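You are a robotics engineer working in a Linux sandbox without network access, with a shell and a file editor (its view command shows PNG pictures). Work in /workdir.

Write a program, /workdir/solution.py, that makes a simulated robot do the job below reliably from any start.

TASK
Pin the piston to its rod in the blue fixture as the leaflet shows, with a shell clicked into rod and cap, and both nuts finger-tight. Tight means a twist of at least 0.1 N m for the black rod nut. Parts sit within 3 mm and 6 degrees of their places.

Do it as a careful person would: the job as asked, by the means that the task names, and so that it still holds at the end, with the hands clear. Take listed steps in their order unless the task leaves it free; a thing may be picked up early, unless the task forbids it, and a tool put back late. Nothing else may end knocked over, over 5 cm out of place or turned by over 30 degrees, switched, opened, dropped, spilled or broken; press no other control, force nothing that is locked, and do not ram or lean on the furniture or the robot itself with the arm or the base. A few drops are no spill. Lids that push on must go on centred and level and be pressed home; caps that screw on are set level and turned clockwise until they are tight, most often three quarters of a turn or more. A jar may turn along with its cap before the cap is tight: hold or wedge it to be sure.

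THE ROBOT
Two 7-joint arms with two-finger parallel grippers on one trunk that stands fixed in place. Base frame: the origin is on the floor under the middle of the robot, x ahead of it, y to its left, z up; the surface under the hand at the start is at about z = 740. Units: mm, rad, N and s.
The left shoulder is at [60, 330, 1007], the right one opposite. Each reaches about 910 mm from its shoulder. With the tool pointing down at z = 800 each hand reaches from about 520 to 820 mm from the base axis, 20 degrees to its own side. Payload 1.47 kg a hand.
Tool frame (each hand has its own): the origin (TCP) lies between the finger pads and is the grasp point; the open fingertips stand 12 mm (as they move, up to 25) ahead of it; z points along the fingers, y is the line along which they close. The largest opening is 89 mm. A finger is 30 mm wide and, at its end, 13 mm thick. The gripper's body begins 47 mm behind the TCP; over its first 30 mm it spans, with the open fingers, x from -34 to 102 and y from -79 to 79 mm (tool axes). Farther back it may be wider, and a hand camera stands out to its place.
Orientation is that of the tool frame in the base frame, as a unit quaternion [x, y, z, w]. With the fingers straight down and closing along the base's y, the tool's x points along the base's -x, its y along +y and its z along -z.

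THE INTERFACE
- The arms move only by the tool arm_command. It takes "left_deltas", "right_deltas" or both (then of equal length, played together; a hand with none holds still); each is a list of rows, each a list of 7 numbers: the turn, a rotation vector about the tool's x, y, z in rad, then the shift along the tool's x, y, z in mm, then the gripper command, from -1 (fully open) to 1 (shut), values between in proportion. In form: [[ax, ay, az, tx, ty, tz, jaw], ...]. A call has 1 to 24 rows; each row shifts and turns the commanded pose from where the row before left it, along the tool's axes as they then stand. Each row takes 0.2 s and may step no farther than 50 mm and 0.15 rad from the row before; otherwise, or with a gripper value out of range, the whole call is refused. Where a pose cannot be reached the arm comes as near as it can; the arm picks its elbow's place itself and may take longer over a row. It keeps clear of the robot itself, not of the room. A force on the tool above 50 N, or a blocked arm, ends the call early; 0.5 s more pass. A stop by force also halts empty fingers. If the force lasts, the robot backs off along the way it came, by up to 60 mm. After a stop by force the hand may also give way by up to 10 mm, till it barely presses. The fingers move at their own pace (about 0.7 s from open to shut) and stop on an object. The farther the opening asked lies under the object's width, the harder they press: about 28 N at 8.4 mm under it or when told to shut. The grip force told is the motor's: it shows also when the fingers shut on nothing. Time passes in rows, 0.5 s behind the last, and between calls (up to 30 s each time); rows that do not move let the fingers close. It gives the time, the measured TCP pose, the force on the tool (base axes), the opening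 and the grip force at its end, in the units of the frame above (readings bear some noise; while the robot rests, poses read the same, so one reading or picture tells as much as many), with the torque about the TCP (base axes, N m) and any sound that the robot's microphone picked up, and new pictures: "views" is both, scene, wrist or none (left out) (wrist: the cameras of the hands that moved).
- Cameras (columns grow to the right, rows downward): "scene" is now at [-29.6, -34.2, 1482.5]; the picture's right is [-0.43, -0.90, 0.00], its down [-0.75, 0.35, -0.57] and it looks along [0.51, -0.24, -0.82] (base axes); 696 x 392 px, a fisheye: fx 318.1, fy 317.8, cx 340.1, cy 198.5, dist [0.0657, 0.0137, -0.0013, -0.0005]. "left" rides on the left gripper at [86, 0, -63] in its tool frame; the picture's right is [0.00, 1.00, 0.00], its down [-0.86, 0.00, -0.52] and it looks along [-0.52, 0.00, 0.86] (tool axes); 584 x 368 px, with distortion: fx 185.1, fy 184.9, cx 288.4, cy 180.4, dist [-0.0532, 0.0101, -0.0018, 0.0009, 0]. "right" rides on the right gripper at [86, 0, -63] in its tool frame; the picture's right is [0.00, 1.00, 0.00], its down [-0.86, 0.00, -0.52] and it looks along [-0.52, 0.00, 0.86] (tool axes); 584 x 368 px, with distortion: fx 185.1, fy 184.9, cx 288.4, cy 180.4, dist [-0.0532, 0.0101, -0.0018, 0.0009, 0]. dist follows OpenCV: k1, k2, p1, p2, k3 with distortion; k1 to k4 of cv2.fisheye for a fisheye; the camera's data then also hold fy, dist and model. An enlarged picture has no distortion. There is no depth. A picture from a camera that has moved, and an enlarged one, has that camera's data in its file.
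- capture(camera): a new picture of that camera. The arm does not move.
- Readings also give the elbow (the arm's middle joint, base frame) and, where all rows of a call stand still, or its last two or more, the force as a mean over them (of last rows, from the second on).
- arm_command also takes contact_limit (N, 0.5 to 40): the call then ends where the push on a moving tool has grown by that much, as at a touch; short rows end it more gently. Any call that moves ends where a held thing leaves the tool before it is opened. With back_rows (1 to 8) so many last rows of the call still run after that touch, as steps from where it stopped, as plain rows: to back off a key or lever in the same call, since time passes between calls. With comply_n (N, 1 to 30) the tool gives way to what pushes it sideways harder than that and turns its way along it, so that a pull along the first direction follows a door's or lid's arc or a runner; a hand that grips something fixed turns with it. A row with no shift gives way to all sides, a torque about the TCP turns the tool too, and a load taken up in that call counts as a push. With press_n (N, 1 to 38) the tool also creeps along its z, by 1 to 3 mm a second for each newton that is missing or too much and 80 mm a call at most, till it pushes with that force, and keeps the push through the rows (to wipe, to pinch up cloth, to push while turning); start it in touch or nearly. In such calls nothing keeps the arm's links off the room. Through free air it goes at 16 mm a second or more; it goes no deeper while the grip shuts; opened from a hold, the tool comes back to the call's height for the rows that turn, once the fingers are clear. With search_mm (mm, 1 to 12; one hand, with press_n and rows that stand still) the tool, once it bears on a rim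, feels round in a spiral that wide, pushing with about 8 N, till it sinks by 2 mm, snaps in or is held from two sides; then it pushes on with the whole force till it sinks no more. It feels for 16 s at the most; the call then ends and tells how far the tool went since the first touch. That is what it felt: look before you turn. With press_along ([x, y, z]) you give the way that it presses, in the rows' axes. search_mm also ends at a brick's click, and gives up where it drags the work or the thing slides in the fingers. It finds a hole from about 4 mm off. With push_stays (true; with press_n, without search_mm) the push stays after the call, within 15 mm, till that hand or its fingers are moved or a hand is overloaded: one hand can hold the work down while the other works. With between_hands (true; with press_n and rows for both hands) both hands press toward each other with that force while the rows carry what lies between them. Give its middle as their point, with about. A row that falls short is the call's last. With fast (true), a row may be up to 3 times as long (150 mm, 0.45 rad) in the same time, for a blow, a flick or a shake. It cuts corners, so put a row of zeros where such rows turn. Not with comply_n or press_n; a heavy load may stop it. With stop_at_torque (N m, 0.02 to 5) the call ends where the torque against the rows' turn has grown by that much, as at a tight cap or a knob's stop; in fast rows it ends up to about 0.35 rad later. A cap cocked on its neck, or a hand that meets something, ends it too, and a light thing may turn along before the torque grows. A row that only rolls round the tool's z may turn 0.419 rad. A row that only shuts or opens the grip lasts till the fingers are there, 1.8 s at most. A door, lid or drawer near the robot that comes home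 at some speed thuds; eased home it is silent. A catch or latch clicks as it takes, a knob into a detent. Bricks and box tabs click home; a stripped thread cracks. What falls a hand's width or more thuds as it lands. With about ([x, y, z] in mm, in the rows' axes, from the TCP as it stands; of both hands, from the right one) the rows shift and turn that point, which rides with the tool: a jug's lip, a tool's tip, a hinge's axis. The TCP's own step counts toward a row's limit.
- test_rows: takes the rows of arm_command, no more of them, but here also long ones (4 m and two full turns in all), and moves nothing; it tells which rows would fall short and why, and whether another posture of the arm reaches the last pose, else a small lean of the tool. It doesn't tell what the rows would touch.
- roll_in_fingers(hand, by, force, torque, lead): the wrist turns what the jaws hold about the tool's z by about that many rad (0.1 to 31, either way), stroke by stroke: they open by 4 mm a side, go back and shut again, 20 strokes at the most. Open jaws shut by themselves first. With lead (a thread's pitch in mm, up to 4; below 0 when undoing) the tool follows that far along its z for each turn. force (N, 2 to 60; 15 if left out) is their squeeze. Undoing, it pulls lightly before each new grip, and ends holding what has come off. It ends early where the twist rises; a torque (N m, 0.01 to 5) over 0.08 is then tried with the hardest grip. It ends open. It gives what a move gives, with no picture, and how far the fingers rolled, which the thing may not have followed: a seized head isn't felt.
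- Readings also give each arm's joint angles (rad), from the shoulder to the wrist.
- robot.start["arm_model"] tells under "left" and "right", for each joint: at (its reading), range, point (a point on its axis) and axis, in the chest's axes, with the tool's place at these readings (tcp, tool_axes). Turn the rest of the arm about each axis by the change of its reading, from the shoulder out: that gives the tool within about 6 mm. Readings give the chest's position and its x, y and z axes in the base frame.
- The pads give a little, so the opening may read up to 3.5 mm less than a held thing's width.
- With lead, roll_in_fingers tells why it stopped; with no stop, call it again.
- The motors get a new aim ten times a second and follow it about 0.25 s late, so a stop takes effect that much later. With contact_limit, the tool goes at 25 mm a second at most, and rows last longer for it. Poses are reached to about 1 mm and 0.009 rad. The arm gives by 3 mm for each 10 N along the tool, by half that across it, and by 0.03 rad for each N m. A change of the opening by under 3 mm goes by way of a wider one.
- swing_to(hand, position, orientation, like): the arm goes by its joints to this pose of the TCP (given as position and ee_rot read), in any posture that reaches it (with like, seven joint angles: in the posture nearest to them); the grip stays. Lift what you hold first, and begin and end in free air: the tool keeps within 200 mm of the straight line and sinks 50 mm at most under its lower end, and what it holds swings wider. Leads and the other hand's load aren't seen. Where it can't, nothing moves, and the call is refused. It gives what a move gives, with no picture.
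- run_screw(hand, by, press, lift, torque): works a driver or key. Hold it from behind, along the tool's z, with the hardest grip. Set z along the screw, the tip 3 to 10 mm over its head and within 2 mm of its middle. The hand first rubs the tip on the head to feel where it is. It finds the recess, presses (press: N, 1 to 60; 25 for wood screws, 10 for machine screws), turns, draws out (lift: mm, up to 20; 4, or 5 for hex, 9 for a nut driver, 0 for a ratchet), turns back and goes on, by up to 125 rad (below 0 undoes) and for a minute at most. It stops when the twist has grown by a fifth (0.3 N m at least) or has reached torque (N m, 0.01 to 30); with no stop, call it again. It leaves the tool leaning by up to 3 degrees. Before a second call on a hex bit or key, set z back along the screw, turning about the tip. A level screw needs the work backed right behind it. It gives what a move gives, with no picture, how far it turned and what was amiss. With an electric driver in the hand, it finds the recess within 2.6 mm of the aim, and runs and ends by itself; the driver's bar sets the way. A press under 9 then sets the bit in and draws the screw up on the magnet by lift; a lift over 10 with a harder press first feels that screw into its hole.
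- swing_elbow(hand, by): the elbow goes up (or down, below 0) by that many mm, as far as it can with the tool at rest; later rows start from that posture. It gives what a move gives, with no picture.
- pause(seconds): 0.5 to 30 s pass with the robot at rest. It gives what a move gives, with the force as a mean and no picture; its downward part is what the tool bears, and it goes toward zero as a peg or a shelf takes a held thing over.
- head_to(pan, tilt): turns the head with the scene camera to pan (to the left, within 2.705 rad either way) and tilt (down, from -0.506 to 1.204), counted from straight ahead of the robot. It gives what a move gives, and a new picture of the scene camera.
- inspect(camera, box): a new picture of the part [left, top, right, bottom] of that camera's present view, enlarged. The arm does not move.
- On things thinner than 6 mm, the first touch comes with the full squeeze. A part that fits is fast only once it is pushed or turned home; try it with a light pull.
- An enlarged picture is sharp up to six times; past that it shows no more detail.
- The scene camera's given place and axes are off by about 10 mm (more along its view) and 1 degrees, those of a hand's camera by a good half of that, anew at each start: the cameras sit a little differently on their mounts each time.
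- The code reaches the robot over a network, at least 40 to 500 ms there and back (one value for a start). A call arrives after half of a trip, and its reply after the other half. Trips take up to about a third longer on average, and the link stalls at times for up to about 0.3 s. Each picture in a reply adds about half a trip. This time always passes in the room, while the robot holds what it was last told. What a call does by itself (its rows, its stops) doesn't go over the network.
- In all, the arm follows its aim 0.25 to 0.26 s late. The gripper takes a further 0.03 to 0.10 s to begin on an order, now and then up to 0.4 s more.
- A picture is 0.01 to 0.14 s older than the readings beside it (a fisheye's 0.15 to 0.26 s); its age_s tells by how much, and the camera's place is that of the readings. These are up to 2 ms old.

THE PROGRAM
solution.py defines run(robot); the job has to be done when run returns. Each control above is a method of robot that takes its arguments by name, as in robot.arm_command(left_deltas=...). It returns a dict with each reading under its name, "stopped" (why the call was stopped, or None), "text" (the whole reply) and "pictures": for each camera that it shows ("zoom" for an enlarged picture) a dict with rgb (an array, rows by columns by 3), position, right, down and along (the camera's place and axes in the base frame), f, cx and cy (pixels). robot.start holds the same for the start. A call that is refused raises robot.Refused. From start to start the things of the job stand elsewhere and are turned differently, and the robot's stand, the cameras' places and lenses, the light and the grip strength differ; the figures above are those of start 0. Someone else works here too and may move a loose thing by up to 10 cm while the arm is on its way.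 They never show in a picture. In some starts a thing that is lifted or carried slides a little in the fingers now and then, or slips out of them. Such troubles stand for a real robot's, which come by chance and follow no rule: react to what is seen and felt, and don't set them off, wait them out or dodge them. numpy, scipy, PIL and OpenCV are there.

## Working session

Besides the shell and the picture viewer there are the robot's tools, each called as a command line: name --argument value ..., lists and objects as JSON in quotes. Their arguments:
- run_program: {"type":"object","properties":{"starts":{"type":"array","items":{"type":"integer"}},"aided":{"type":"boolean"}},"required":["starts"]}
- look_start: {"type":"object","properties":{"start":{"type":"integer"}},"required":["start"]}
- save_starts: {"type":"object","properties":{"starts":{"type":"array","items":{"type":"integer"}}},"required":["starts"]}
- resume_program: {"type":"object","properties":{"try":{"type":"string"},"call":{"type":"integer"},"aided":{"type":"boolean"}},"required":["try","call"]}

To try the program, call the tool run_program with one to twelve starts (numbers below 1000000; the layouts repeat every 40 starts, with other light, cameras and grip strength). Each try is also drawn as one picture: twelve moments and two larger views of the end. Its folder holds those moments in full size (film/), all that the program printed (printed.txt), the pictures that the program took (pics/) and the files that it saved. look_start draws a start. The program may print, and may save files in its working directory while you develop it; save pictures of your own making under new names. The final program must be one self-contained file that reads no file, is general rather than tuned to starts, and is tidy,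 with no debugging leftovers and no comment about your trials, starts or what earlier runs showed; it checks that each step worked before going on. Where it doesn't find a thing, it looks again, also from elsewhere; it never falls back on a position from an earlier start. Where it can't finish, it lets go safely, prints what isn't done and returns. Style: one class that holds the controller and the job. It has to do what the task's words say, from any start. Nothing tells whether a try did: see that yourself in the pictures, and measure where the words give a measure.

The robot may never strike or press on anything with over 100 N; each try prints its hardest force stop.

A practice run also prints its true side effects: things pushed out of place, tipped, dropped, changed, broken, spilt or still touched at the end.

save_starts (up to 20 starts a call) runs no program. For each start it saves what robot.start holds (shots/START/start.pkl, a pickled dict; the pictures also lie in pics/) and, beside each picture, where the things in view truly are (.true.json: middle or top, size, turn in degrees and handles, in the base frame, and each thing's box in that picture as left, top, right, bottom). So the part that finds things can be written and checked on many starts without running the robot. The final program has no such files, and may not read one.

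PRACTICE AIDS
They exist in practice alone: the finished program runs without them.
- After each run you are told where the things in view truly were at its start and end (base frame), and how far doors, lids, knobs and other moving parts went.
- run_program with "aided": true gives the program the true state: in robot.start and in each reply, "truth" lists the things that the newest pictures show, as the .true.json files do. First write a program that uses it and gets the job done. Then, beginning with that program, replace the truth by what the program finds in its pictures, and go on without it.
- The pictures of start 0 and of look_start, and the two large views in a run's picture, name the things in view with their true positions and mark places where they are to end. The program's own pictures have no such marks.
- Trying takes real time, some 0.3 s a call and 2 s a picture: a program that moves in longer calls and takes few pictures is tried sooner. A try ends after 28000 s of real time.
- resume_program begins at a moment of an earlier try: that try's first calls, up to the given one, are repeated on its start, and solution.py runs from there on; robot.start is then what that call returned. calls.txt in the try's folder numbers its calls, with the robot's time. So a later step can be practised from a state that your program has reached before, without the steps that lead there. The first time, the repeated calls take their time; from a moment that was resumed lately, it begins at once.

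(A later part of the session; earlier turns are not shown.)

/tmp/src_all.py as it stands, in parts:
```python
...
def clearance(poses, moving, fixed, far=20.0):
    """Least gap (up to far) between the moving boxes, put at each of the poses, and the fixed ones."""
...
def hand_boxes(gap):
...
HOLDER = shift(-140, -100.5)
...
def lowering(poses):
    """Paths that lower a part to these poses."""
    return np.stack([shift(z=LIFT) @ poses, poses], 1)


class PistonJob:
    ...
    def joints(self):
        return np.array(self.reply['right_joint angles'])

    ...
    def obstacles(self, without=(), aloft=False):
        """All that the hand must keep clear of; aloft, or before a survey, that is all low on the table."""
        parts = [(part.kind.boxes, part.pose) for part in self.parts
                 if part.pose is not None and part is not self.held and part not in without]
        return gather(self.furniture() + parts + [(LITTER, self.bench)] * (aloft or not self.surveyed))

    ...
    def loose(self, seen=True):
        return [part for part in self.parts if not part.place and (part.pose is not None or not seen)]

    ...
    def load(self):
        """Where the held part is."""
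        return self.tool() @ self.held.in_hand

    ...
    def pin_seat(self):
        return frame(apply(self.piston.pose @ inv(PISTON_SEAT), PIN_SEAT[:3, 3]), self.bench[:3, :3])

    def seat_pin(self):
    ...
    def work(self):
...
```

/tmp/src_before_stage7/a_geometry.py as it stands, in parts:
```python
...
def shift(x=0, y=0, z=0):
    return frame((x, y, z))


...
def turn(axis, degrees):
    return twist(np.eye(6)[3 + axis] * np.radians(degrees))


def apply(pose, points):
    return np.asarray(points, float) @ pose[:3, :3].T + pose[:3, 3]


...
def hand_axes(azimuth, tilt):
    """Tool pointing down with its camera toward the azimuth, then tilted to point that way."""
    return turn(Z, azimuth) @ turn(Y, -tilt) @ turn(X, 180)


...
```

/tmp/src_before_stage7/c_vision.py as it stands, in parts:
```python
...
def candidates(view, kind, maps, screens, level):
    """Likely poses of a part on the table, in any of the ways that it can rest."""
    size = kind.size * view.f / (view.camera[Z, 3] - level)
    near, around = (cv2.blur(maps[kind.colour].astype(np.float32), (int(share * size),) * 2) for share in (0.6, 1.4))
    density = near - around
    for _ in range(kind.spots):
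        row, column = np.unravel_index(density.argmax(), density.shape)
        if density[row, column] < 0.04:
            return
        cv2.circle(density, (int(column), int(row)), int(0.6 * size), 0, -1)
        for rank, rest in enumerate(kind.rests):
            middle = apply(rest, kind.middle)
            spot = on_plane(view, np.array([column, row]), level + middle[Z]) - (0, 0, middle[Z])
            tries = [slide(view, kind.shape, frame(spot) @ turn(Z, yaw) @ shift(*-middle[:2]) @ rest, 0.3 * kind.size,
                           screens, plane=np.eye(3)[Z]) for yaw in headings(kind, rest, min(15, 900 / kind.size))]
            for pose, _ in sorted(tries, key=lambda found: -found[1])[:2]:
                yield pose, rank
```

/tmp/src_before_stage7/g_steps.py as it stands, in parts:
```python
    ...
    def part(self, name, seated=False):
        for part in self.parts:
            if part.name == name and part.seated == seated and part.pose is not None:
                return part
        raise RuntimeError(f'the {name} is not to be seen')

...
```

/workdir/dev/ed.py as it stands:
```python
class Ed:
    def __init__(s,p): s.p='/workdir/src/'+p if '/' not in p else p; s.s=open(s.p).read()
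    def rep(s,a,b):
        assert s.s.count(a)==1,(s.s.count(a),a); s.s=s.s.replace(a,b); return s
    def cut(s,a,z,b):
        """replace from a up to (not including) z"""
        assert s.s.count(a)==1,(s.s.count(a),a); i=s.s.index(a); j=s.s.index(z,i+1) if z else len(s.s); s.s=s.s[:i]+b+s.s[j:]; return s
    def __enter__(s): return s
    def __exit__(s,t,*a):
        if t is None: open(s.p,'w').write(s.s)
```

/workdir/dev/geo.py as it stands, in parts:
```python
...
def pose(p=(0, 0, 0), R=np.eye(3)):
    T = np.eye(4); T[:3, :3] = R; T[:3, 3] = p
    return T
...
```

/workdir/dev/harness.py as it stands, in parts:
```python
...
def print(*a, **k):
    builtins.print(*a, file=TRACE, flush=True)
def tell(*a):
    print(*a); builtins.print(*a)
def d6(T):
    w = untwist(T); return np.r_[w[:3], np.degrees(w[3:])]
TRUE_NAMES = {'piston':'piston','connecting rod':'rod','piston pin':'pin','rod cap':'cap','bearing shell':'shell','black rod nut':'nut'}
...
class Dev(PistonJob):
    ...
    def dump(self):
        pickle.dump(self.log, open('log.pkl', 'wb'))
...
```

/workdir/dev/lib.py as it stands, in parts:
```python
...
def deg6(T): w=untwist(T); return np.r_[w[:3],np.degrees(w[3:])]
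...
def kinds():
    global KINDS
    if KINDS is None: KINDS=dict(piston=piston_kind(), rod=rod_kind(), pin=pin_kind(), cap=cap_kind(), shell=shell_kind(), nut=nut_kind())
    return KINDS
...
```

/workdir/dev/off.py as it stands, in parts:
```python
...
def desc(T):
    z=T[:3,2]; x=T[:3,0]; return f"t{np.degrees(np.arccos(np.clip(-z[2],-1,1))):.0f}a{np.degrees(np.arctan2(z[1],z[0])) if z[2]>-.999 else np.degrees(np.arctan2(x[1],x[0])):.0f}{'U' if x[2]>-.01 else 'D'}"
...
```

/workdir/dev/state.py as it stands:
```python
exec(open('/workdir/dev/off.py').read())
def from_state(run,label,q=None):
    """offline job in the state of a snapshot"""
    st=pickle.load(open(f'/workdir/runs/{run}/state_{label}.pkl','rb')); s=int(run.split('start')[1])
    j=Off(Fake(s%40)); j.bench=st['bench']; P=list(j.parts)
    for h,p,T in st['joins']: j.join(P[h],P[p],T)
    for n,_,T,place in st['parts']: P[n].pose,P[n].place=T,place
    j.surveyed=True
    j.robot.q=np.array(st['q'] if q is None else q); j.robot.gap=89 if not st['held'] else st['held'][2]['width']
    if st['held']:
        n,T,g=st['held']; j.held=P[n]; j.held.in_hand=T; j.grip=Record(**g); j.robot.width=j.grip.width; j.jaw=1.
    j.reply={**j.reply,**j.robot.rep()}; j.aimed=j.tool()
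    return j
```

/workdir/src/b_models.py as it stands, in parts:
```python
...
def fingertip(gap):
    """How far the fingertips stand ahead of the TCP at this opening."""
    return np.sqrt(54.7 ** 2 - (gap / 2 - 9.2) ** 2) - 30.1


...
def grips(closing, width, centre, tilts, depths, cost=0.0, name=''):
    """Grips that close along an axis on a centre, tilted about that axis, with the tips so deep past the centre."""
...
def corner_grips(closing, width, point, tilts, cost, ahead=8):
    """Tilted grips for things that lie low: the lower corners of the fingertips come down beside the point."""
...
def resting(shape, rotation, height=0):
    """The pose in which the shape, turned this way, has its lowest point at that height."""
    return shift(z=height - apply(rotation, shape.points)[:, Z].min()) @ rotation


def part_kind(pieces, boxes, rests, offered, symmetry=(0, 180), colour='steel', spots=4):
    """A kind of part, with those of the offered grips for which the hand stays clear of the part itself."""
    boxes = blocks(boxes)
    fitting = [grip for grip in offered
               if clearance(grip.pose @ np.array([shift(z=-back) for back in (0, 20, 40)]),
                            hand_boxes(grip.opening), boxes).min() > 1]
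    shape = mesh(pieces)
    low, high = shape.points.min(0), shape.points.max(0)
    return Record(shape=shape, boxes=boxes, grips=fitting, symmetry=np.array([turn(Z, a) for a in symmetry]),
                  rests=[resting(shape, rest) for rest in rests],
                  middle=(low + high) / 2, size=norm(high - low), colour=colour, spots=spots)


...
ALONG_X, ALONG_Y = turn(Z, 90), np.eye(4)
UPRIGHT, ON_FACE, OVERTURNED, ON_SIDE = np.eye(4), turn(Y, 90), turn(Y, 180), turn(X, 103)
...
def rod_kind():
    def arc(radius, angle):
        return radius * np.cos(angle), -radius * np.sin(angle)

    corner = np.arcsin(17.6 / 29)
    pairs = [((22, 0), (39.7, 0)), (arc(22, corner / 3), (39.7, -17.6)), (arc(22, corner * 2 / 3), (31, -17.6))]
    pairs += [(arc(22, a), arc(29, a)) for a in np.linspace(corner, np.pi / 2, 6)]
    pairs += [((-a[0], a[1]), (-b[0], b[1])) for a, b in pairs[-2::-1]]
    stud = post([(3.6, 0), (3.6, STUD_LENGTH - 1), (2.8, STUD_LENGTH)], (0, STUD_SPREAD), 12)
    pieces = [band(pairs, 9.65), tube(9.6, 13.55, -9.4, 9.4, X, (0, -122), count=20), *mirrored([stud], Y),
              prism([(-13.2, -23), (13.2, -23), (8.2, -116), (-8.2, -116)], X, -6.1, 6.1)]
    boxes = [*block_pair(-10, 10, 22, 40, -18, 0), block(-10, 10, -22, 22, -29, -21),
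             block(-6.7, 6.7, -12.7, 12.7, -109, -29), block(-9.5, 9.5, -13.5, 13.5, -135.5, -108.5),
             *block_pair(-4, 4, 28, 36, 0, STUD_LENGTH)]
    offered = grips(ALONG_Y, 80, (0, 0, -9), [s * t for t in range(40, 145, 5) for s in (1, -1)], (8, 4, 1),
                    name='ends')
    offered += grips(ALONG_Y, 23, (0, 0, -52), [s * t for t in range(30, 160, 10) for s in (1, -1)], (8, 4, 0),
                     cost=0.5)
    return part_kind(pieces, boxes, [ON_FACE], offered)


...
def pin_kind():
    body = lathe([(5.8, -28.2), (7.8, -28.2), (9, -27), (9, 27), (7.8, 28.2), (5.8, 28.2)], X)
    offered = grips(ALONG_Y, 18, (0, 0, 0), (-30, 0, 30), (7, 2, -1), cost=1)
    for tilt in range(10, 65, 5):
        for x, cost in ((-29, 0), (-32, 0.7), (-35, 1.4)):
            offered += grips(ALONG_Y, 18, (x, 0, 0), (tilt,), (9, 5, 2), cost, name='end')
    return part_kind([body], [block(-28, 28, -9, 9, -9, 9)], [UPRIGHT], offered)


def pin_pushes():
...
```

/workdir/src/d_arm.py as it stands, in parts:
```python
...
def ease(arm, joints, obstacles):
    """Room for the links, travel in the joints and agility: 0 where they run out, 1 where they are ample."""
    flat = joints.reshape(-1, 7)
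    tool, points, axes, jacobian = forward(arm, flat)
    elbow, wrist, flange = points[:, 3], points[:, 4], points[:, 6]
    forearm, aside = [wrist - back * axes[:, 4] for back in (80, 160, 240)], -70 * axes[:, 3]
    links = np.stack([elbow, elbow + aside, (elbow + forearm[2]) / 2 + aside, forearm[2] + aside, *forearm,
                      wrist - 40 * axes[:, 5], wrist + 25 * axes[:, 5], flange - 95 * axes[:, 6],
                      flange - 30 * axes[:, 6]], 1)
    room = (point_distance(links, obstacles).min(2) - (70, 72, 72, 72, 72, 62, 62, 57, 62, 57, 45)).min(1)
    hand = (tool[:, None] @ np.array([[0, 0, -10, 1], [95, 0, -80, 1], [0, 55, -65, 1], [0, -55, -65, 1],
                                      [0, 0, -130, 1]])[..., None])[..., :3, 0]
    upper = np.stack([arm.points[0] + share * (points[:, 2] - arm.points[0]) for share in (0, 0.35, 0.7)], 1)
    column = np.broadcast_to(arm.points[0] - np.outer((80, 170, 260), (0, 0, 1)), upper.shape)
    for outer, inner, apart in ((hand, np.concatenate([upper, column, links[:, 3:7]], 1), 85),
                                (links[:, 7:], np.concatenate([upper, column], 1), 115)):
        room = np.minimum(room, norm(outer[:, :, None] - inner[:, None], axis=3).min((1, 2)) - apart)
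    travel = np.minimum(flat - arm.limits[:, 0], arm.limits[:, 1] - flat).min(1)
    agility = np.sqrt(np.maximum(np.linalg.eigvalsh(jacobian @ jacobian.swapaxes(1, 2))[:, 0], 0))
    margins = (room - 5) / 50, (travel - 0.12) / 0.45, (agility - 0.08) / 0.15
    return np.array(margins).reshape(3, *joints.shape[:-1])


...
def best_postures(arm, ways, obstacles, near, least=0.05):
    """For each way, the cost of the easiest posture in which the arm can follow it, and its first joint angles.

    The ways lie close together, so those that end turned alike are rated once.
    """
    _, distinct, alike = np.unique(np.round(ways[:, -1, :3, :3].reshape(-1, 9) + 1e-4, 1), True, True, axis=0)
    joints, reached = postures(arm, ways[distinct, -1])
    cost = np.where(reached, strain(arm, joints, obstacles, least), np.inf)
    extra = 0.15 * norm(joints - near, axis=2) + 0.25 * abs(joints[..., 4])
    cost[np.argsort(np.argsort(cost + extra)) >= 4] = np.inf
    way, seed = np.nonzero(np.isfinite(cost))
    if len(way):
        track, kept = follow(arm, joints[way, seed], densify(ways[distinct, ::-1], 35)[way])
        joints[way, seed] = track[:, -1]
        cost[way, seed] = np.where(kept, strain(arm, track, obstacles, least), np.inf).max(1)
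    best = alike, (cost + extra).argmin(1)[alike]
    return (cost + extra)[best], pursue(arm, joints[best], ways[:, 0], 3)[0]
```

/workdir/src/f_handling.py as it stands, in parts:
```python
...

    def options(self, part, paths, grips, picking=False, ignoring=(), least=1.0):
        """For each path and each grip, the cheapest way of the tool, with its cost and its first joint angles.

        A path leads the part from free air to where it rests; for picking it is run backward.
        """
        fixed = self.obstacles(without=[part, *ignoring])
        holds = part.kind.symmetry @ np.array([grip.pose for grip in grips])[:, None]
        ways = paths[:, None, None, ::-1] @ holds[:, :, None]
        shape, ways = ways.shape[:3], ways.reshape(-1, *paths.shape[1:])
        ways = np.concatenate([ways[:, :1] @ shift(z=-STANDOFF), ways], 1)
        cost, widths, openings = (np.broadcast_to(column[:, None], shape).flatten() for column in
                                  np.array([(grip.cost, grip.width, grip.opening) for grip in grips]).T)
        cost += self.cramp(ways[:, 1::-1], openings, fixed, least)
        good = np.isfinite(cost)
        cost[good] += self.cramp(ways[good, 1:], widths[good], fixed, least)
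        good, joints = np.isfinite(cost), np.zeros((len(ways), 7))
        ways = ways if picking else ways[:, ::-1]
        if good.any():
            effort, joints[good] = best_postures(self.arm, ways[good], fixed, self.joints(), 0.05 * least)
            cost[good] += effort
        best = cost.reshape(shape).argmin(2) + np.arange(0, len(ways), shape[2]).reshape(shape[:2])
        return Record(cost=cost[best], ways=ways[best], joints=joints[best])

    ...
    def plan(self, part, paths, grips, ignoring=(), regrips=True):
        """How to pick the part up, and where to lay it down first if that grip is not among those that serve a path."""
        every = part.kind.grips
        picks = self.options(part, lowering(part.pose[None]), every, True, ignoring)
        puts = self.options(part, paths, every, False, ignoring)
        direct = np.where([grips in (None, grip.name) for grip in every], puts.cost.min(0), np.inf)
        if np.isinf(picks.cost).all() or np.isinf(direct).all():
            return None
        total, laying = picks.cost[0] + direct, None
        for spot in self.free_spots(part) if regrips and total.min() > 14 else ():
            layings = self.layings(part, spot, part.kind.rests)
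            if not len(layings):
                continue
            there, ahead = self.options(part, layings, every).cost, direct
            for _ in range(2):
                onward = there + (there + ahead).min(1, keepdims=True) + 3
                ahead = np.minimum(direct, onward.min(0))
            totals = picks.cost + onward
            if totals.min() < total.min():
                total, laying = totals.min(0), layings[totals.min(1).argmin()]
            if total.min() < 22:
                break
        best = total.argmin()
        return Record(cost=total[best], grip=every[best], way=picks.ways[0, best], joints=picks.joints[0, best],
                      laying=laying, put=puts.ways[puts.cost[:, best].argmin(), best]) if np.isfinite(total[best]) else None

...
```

```bash
cd /workdir && cp -r src /tmp/src_027 && python3 - <<'E'
exec(open('/workdir/dev/ed.py').read())
with Ed('b_models.py') as e:
    e.cut("    offered = grips(ALONG_Y, 18, (0, 0, 0), (-30, 0, 30)", "    return part_kind([body]", """    offered = grips(ALONG_Y, 18, (0, 0, 0), (-30, 0, 30), (7, 2, -1), cost=1)
    offered += corner_grips(ALONG_X, 56.4, (0, 0, -5), range(0, 51, 10), 1.5)
    for tilt in range(10, 65, 5):
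        for aside in (4, 8, 12):
            centre = apply(shift(-18) @ hand_axes(0, tilt), (aside, 0, 0))
            offered += grips(ALONG_Y, 18, centre, (tilt,), (4,), name='end')
""")
    e.rep("""def part_kind(pieces, boxes, rests, offered, symmetry=(0, 180), colour='steel', spots=4):
    \"\"\"A kind of part, with those of the offered grips for which the hand stays clear of the part itself.\"\"\"
""", """def part_kind(pieces, boxes, rests, offered, falls=(), symmetry=(0, 180), colour='steel', spots=4):
    \"\"\"A kind of part, with those of the offered grips for which the hand stays clear of the part itself.

    rests are the ways in which it can be laid down, the right one first; falls are others in which it may land.
    \"\"\"
""")
    e.rep("rests=[resting(shape, rest) for rest in rests],\n", "rests=[resting(shape, rest) for rest in rests], falls=[resting(shape, fall) for fall in falls],\n")
    e.rep("""    return part_kind(pieces, boxes, [ON_FACE], offered)""", """    offered += grips(ALONG_X, 12.2, (0, 0, -52), range(46, 107, 15), (8,), cost=2.5)
    return part_kind(pieces, boxes, [ON_FACE], offered, falls=[turn(X, -76)])""")
with Ed('c_vision.py') as e:
    e.rep("enumerate(kind.rests)", "enumerate(kind.rests + kind.falls)")
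with Ed('d_arm.py') as e:
    e.rep("""                                (links[:, 7:], np.concatenate([upper, column], 1), 115)):""",
          """                                (links[:, 7:], np.concatenate([upper, column], 1), 115),
                                (links[:, 4:9], arm.points[0] + 70 * axes[:, 1:2], 143)):""")
    e.rep("""    extra = 0.15 * norm(joints - near, axis=2)""", """    extra = 0.35 * norm(joints - np.broadcast_to(near, (len(ways), 7))[distinct, None], axis=2)""")
with Ed('f_handling.py') as e:
    e.rep("picking=False, ignoring=(), least=1.0):", "picking=False, ignoring=(), least=1.0, near=None):")
    e.rep("""        A path leads the part from free air to where it rests; for picking it is run backward.
""", """        A path leads the part from free air to where it rests; for picking it is run backward. Postures are
        preferred that lie near the given joint angles, a set for each grip, or else near the present ones.
""")
    e.rep("""        if good.any():
            effort, joints[good] = best_postures(self.arm, ways[good], fixed, self.joints(), 0.05 * least)
""", """        near = np.broadcast_to(self.joints() if near is None else near[:, None], (*shape, 7)).reshape(-1, 7)
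        if good.any():
            effort, joints[good] = best_postures(self.arm, ways[good], fixed, near[good], 0.05 * least)
""")
    e.rep("""        picks = self.options(part, lowering(part.pose[None]), every, True, ignoring)
        puts = self.options(part, paths, every, False, ignoring)
        direct = np.where([grips in (None, grip.name) for grip in every], puts.cost.min(0), np.inf)
""", """        puts = self.options(part, paths, every, False, ignoring)
        direct = np.where([grips in (None, grip.name) for grip in every], puts.cost.min(0), np.inf)
        near = np.where(np.isfinite(direct)[:, None], puts.joints[puts.cost.argmin(0), range(len(every))], self.joints())
        picks = self.options(part, lowering(part.pose[None]), every, True, ignoring, near=near)
""")
E
grep -n "def hand_axes" -A5 src/a_geometry.py; python3 - <<'E'
exec(open('/workdir/dev/lib.py').read())
k=pin_kind(); print(len(k.grips))
for g in k.grips[::2]:
    if g.name=='end':
        tip=fingertip(18)-1.1; P=apply(g.pose,[(14.6,0,tip),(-14.6,0,tip)]); print(P[:,[0,2]].round(1).tolist(),end=' ')
print(); print([ (len(v.grips)) for v in kinds().values()])
E
```

```text
62:def hand_axes(azimuth, tilt):
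63-    """Tool pointing down with its camera toward the azimuth, then tilted to point that way."""
64-    return turn(Z, azimuth) @ turn(Y, -tilt) @ turn(X, 180)
65-
66-
67-def densify(ways, step, angle=0.12):
96
[[0.8, 0.4], [-27.9, -4.7]] [[4.8, 1.1], [-24.0, -4.0]] [[8.7, 1.8], [-20.1, -3.3]] [[0.7, 2.0], [-27.5, -5.5]] [[4.6, 3.0], [-23.6, -4.5]] [[8.4, 4.1], [-19.8, -3.5]] [[0.5, 3.6], [-27.0, -6.4]] [[4.2, 5.0], [-23.2, -5.0]] [[8.0, 6.4], [-19.5, -3.6]] [[0.1, 5.2], [-26.4, -7.1]] [[3.7, 6.9], [-22.8, -5.4]] [[7.3, 8.6], [-19.1, -3.7]] [[-0.4, 6.8], [-25.7, -7.8]] [[3.0, 8.8], [-22.3, -5.8]] [[6.5, 10.8], [-18.8, -3.8]] [[-1.1, 8.3], [-25.0, -8.5]] [[2.2, 10.6], [-21.7, -6.2]] [[5.5, 12.9], [-18.5, -3.9]] [[-1.9, 9.7], [-24.3, -9.0]] [[1.2, 12.3], [-21.2, -6.5]] [[4.2, 14.9], [-18.1, -3.9]] [[-2.8, 11.1], [-23.4, -9.5]] [[0.0, 13.9], [-20.6, -6.7]] [[2.9, 16.8], [-17.8, -3.9]] [[-3.8, 12.4], [-22.6, -10.0]] [[-1.3, 15.4], [-20.0, -6.9]] [[1.3, 18.5], [-17.4, -3.9]] [[-5.0, 13.6], [-21.7, -10.3]] [[-2.7, 16.8], [-19.4, -7.1]] [[-0.4, 20.1], [-17.1, -3.8]] [[-6.2, 14.7], [-20.8, -10.6]] [[-4.2, 18.1], [-18.8, -7.2]] [[-2.2, 21.6], [-16.8, -3.7]] 
[316, 326, 96, 266, 92, 118]
```

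```bash
cd /workdir && python3 - <<'E'
exec(open('/workdir/dev/ed.py').read())
with Ed('b_models.py') as e:
    e.rep("hand_axes(0, tilt), (aside, 0, 0))", "hand_axes(0, tilt), (-aside, 0, 0))")
E
cat > /tmp/a4.py <<'E'
exec(open('/workdir/dev/state.py').read())
for run,label in (('027_start28','trouble201'),('027_start29','trouble199')):
    j=from_state(run,label); j.line=''
    try: j.seat_pin()
    except Exception as e: print(traceback.format_exc()[-300:])
    print(j.line)
E
export OMP_NUM_THREADS=1 OPENBLAS_NUM_THREADS=1; python3 /tmp/a4.py;  (python3 dev/o_all.py 0 4 12 16 24 8 > /tmp/oa.txt 2>&1 &) ; python3 dev/o_all.py 1 5 13 21 32 30 > /tmp/ob.txt 2>&1; sleep 25; cat /tmp/oa.txt /tmp/ob.txt | cut -c1-600
```

```text
 15:t30a-111D>L 8en:t10a150D>t10a0D D2
l.py", line 1552, in bring
    self.clear_away(self.in_the_way(part, paths, grips))
                    ~~~~~~~~~~~~~~~^^^^^^^^^^^^^^^^^^^^
  File "/tmp/src_all.py", line 1405, in in_the_way
    raise RuntimeError(f'no grip was found for the {part.name}')
RuntimeError: no grip was found for the pin


0  |room |piston 9sk:t40a-169U>t40a0U D1 |rod 9en:t5a-6D>t95a0D |pin 9en:t15a180D>t15a-0D D0 D0 D0 D1 |push |shell1 2ed:t0a-72U>t0a-90U |shell2 2ed:t0a90U>t0a71U |cap 21:t10a161D>L 16:t60a-120U>L 9:t30a120D>t60a0U D2 |nut1 7fl:t0a155U>t0a0U |nut2 3fl:t0a-2U>t0a0U |nut3 58s n442
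4  |room |piston 7sk:t50a-59U>t50a0U |rod 10en:t0a-177U>t90a0D |pin 9en:t15a180D>t15a-0D D0 D0 D2 |push |shell1 3ed:t0a-100U>t0a-90U |shell2 2ed:t0a-73U>t0a11U |cap 20:t0a101U>L 15:t60a-60U>L D1 8:t20a90D>t70a0U D1 |nut1 3fl:t0a45U>t0a0U |nut2 5fl:t0a-162U>t0a0U |nut3 59s n445
12  |room |piston 17:t30a-113D>L d1 8sk:t50a-90U>t50a0U D2 |rod 11en:t0a180U>t90a0D |pin 9en:t15a180D>t15a-0D D0 D2 |push |shell1 2ed:t0a-96U>t0a-90U |shell2 3ed:t0a-127U>t0a-10U |cap 19:t60a80U>L D2 9:t10a30U>t80a-0D |nut1 3fl:t0a41U>t0a0U |nut2 3fl:t0a39U>t0a0U |nut3 74s n462
16  |room |piston 20:t30a-33D>L 7sk:t50a-120U>t50a0U D1 |rod 10en:t15a-159U>t75a0D D2 |pin 9en:t15a180D>t15a-0D D0 D2 |push |shell1 2ed:t0a-101U>t0a-90U |shell2 9:t30a-118D>L 2ed:t0a30U>t0a56U |cap 22:t20a-34D>L D1 16:t60a-120U>L 9:t30a120D>t60a0U D2 |nut1 5fl:t0a36U>t0a0U |nut2 6fl:t0a158U>t0a0U |nut3 84s n528
24  |room |piston 20sk:t10a-95U>L D1 8sk:t40a-30U>t40a0U d1 |rod 9en:t0a176U>t90a0D |pin 9en:t15a180D>t15a-0D D2 |push |shell1 2ed:t0a74U>t0a-90U |shell2 6ed:t0a119U>t0a55U |cap 20:t20a145D>L 15:t60a-120U>L D1 9:t20a90D>t70a0U |nut1 3fl:t0a40U>t0a0U |nut2 9fl:t0a-162U>t0a0U |nut3 57s n467
8  |room |piston 4sk:t50a-77D>t50a0D D2 d1 |rod 12:t0a20U>L 7en:t25a-30D>t65a0U |pin 8en:t20a180D>t20a-0D D2 |push |shell1 2ed:t0a61U>t0a-90U |shell2 2ed:t0a90U>t0a3U |cap 12:t60a-87U>L D1 6:t30a120D>t60a0U |nut1 9:t42a-69D>L 3fl:t0a60U>t0a0U |nut2 3fl:t0a53U>t0a0U |nut3 70s n373
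1  |room 12:t50a-16U>t50a-0U |piston 7sk:t40a-99U>t40a0U D2 |rod 9en:t5a14D>t95a0D |pin 9en:t15a180D>t15a-0D D2 |push |shell1 2ed:t0a58U>t0a-90U |shell2 4ed:t0a78U>t0a-30U D2 |cap 21:t0a-30U>L D2 16:t60a-60U>L D1 9:t30a120D>t60a0U D1 |nut1 6fl:t0a131U>t0a0U |nut2 12:t42a-104D>L 4fl:t0a90U>t0a0U |nut3 78s n528
5  |room |piston 7sk:t40a-79U>t40a0U D1 |rod 9en:t5a-7D>t95a0D |pin 9en:t15a180D>t15a-0D D0 D0 D0 D1 |push |shell1 2ed:t0a-95U>t0a-90U |shell2 4ed:t0a-73U>t0a65U |cap 18:t60a-25U>L 9:t30a120D>t60a0U D1 |nut1 8fl:t0a-44U>t0a16U |nut2 3fl:t0a49U>t0a0U |nut3 48s n417
13  |room |piston 10sk:t40a-5U>t40a0U |rod 9en:t0a165U>t90a0D D1 |pin 9en:t15a180D>t15a-0D D0 D0 D0 D2 |push |shell1 2ed:t0a-83U>t0a-90U |shell2 3ed:t0a64U>t0a112U |cap 20:t20a-158D>L 16:t60a-120U>L 10:t20a90D>t70a0U |nut1 3fl:t0a2U>t0a0U |nut2 7fl:t0a26U>t0a0U |nut3 69s n437
21  |room |piston 7sk:t50a-51U>t50a0U |rod 9en:t5a2D>t95a0D |pin 9en:t15a180D>t15a-0D D0 D0 D2 |push |shell1 4ed:t0a101U>t0a-90U |shell2 9:t30a-113D>L 3ed:t0a-90U>t0a2U |cap 15:t60a-88U>L D1 8:t30a120D>t60a0U D2 |nut1 4fl:t0a-1U>t0a0U |nut2 5fl:t0a67U>t0a0U |nut3 73s n439
32  |room |piston 8sk:t20a145D>L 5sk:t50a-150D>t50a0D D0 D1 |rod 13en:t10a17U>L 8en:t20a-60D>t70a-0U |pin 9en:t15a180D>t15a-0D D2 d1 |push |shell1 2ed:t0a104U>t0a90U |shell2 1:t30a-97D>t30a-150D 4ed:t0a71U>t0a30U |cap 15:t60a-60U>L D1 7:t30a-120U>t60a0D |nut1 7fl:t0a68U>t0a0U |nut2 3fl:t0a36U>t0a0U |nut3 68s n432
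30  |room 8:t51a-29U>t51a-106U |piston 5sk:t50a-107U>t50a0U D2 |rod 8en:t0a-153U>t90a0D D1 |pin 7en:t20a180D>t20a-0D D1 |push |shell1 3ed:t0a82U>t0a90U |shell2 2ed:t0a60U>t0a64U |cap 17:t10a154D>L 13:t60a90U>L D1 6:t20a-90D>t70a0U D1 |nut1 3fl:t0a35U>t0a0U |nut2 2fl:t0a30U>t0a0U |nut3 69s n397
```

```bash
cd /workdir && cat > /tmp/a4.py <<'E'
exec(open('/workdir/dev/state.py').read())
j=from_state('027_start29','trouble199'); p=j.pin; print(deg6(inv(j.bench)@p.pose), j.bench[:3,3])
fixed=j.obstacles(without=j.loose())
for g in p.kind.grips:
    if g.width>50:
        for S in p.kind.symmetry:
            T=p.pose@S@g.pose
            rooms=[clearance(T,hand_boxes(g.opening),Record(pose=fixed.pose[i:i+1],half=fixed.half[i:i+1])) for i in range(len(fixed.pose))]
            c,q=best_postures(j.arm,np.array([[T@shift(z=-65),T]]),fixed,j.joints())
            print(desc(T),np.round(rooms[0],1),np.argmin(rooms[1:])+1,np.round(min(rooms[1:]),1),c)
E
python3 /tmp/a4.py
```

```text
[ -48.23 -174.67    9.      0.     -0.    158.08] [ 651.14 -321.18  738.81]
t0a-112U 6.4 1 -65.7 [inf]
t0a68U 6.4 1 -11.7 [inf]
t0a68U 6.4 1 -11.7 [inf]
t0a-112U 6.4 1 -65.7 [inf]
t10a-112U 6.3 1 -54.4 [1.52]
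t10a68U 6.3 1 -27.3 [inf]
t10a-112D 6.3 1 -2.5 [1.66]
t10a68D 6.3 1 -73.7 [inf]
t20a-112U 6.1 1 -32.6 [1.34]
t20a68U 6.1 1 -51.2 [inf]
t20a-112D 6.1 29 12.1 [1.35]
t20a68D 6.1 1 -85.6 [inf]
t30a-112U 5.9 1 -8.4 [inf]
t30a68U 5.9 1 -74.7 [inf]
t30a-112D 5.9 29 -7.6 [inf]
t30a68D 5.9 1 -93.5 [inf]
t40a-112U 5.6 12 4.8 [inf]
t40a68U 5.6 1 -94.9 [inf]
t40a-112D 5.6 29 -10.9 [inf]
t40a68D 5.6 1 -97.2 [inf]
t50a-112U 5.3 29 3.9 [inf]
t50a68U 5.3 1 -111.2 [inf]
t50a-112D -9.1 16 -20.5 [inf]
t50a68D -9.1 1 -111.2 [inf]
```

```bash
cd /workdir && cat > /tmp/a4.py <<'E'
exec(open('/workdir/dev/state.py').read())
j=from_state('027_start29','trouble199'); p=j.pin
fixed=j.obstacles(without=j.loose())
seat=j.pin_seat()@shift(-24); paths=np.array([[seat @ shift(-63, 0, 20), seat @ shift(-48), seat @ shift(-1)]])
ev=p.kind.grips
puts=j.options(p,paths,ev,False,j.loose()); picks=j.options(p,lowering(p.pose[None]),ev,True,j.loose())
hold=j.options(p,lowering((j.bench@HOLDER@shift(z=27.5))[None]),ev,True,j.loose())
for i,g in enumerate(ev):
    if np.isfinite([puts.cost[0,i],picks.cost[0,i]]).any():
        tip=fingertip(18)-1.1; P=apply(g.pose,[(14.6,0,tip),(-14.6,0,tip)]); P=P[P[:,0].argmax()]
        print(i,g.name,g.width,desc(g.pose),P.round(1),puts.cost[0,i].round(1),picks.cost[0,i].round(1),hold.cost[0,i].round(1),desc(hold.ways[0,i,1]))
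g=[g for g in ev if g.width>50][5]; T=p.pose@g.pose; print(desc(T))
for S in p.kind.symmetry:
  T=p.pose@S@g.pose
  for X_ in (T@shift(z=-65),shift(z=40)@T):
    rooms=[clearance(X_,hand_boxes(g.opening),Record(pose=fixed.pose[i:i+1],half=fixed.half[i:i+1])) for i in range(len(fixed.pose))]; k=np.argmin(rooms); print(desc(T),k,rooms[k],apply(inv(j.bench),fixed.pose[k][:3,3]).round())
E
python3 /tmp/a4.py
```

```text
39 end 18 t15a-0D [-10.9   0.   -1.1] 4.4 inf inf t15a0D
41 end 18 t15a-0D [-14.7   0.   -2.1] 4.4 inf 3.8 t15a-180D
45 end 18 t20a-0D [-10.8   0.   -0.5] 4.3 inf inf t20a0D
47 end 18 t20a-0D [-14.6   0.   -1.8] 2.2 inf 4.4 t20a-180D
51 end 18 t25a-0D [-10.8   0.    0.2] 5.8 inf 5.0 t25a-180D
53 end 18 t25a-0D [-14.4   0.   -1.5] 3.7 inf 4.9 t25a-180D
62 end 18 t35a-0U [-10.9  -0.    1.4] 6.7 inf inf t35a0U
64 end 18 t35a-0U [-14.2  -0.   -0.9] 6.7 inf inf t35a0U
68 end 18 t40a-0U [-11.1  -0.    2. ] 5.7 inf inf t40a0U
70 end 18 t40a-0U [-14.1  -0.   -0.6] 3.9 inf inf t40a0U
74 end 18 t45a-0U [-11.3  -0.    2.6] 3.4 inf 8.4 t45a0U
75 end 18 t45a-0D [-11.3   0.    2.6] 5.1 inf 6.1 t45a0D
76 end 18 t45a-0U [-14.1  -0.   -0.2] 2.0 inf 8.4 t45a0U
77 end 18 t45a-0D [-14.1   0.   -0.2] 3.7 inf 6.1 t45a0D
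78 end 18 t50a-0U [-9.  -0.   6.3] 5.5 inf 6.9 t50a0U
79 end 18 t50a-0D [-9.   0.   6.3] 6.0 inf inf t50a0D
80 end 18 t50a-0U [-11.5  -0.    3.2] 3.3 inf 6.9 t50a0U
82 end 18 t50a-0U [-14.1  -0.    0.1] 2.8 inf 6.9 t50a0U
84 end 18 t55a-0U [-9.5 -0.   7. ] 4.9 inf 6.9 t55a0U
86 end 18 t55a-0U [-11.8  -0.    3.7] 3.1 inf 6.9 t55a0U
88 end 18 t55a-0U [-14.1  -0.    0.5] 3.7 inf 6.9 t55a0U
90 end 18 t60a-0U [-10.2  -0.    7.7] 4.8 inf inf t60a0U
92 end 18 t60a-0U [-12.2  -0.    4.3] 3.3 inf inf t60a0U
94 end 18 t60a-0U [-14.2  -0.    0.8] 4.9 inf inf t60a0U
t20a-112D
t20a-112D 12 -17.828624640121795 [ 12. -31. 131.]
t20a-112D 12 8.249606664692514 [ 12. -31. 131.]
t20a68D 1 -106.19018463169768 [-150. -313.  400.]
t20a68D 1 -85.56581555158682 [-150. -313.  400.]
```

```bash
cd /workdir && cat > dev/t_drop.py <<'E'
TRIES = 8
class Stress(Dev):
    fuse = None; P = 0.45
    def __init__(self, robot):
        super().__init__(robot); self.dice = np.random.default_rng(int(time.time() * 1e3) % 2**31); self.seen = {}
    def grasp(self, part, grip):
        super().grasp(part, grip)
        self.fuse = self.dice.uniform(0.3, 13) if self.dice.random() < self.P else None
    def release(self):
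        self.fuse = None; super().release()
    def call(self, control, **a):
        rows = a.get('right_deltas'); drop = False
        if self.held and self.fuse is not None and 'contact_limit' not in a and 'press_n' not in a and control in ('arm_command', 'swing_to'):
            cost = 1.0 if rows is None else 0.2 * len(rows) + 0.5
            if self.fuse < cost:
                drop = True
                if rows: a['right_deltas'] = rows[:max(1, int(self.fuse / 0.2))]
            self.fuse -= cost
        r = super().call(control, **a)
        if drop:
            self.fuse = None; print('DROP', self.held.name, d6(inv(self.bench) @ self.load()))
            super().call('arm_command', right_deltas=[[0, 0, 0, 0, 0, 0, max(-1, 1 - (self.grip.width + 25) / 44.5)]])
            r = super().call('arm_command', right_deltas=[[0, 0, 0, 0, 0, 0, 1]]); self.dropped = self.held.name
        if control == 'inspect':
            for t in r.get('truth') or []:
                if t['name'] in TRUE_NAMES: self.seen[TRUE_NAMES[t['name']], tuple(np.round(np.array(t['centre']) / 3))] = t
        return r
    def survey(self):
        self.seen = {}; super().survey()
        if getattr(self, 'dropped', None):
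            print('LANDED', self.dropped, [(apply(inv(self.bench), t['centre']).round().tolist(), t['yaw'], t['tilt']) for (n, _), t in self.seen.items() if n == self.dropped]); self.dropped = None
def run(robot):
    j = Stress(robot); t0 = time.time()
    try: j.work()
    except Exception as e:
        print(traceback.format_exc()); tell(repr(e))
    j.dump(); print('wall', time.time() - t0, 'cpu', time.process_time())
E
python3 - <<'E'
exec(open('/workdir/dev/ed.py').read())
with Ed('b_models.py') as e:
    e.rep("(0, 0, -5), range(0, 51, 10), 1.5)", "(0, 0, -5), range(0, 51, 5), 1.5)")
    e.rep("for aside in (4, 8, 12):", "for aside in (8, 12):")
E
python3 dev/build.py dev/t_drop.py
```

```text
2061 lines
```

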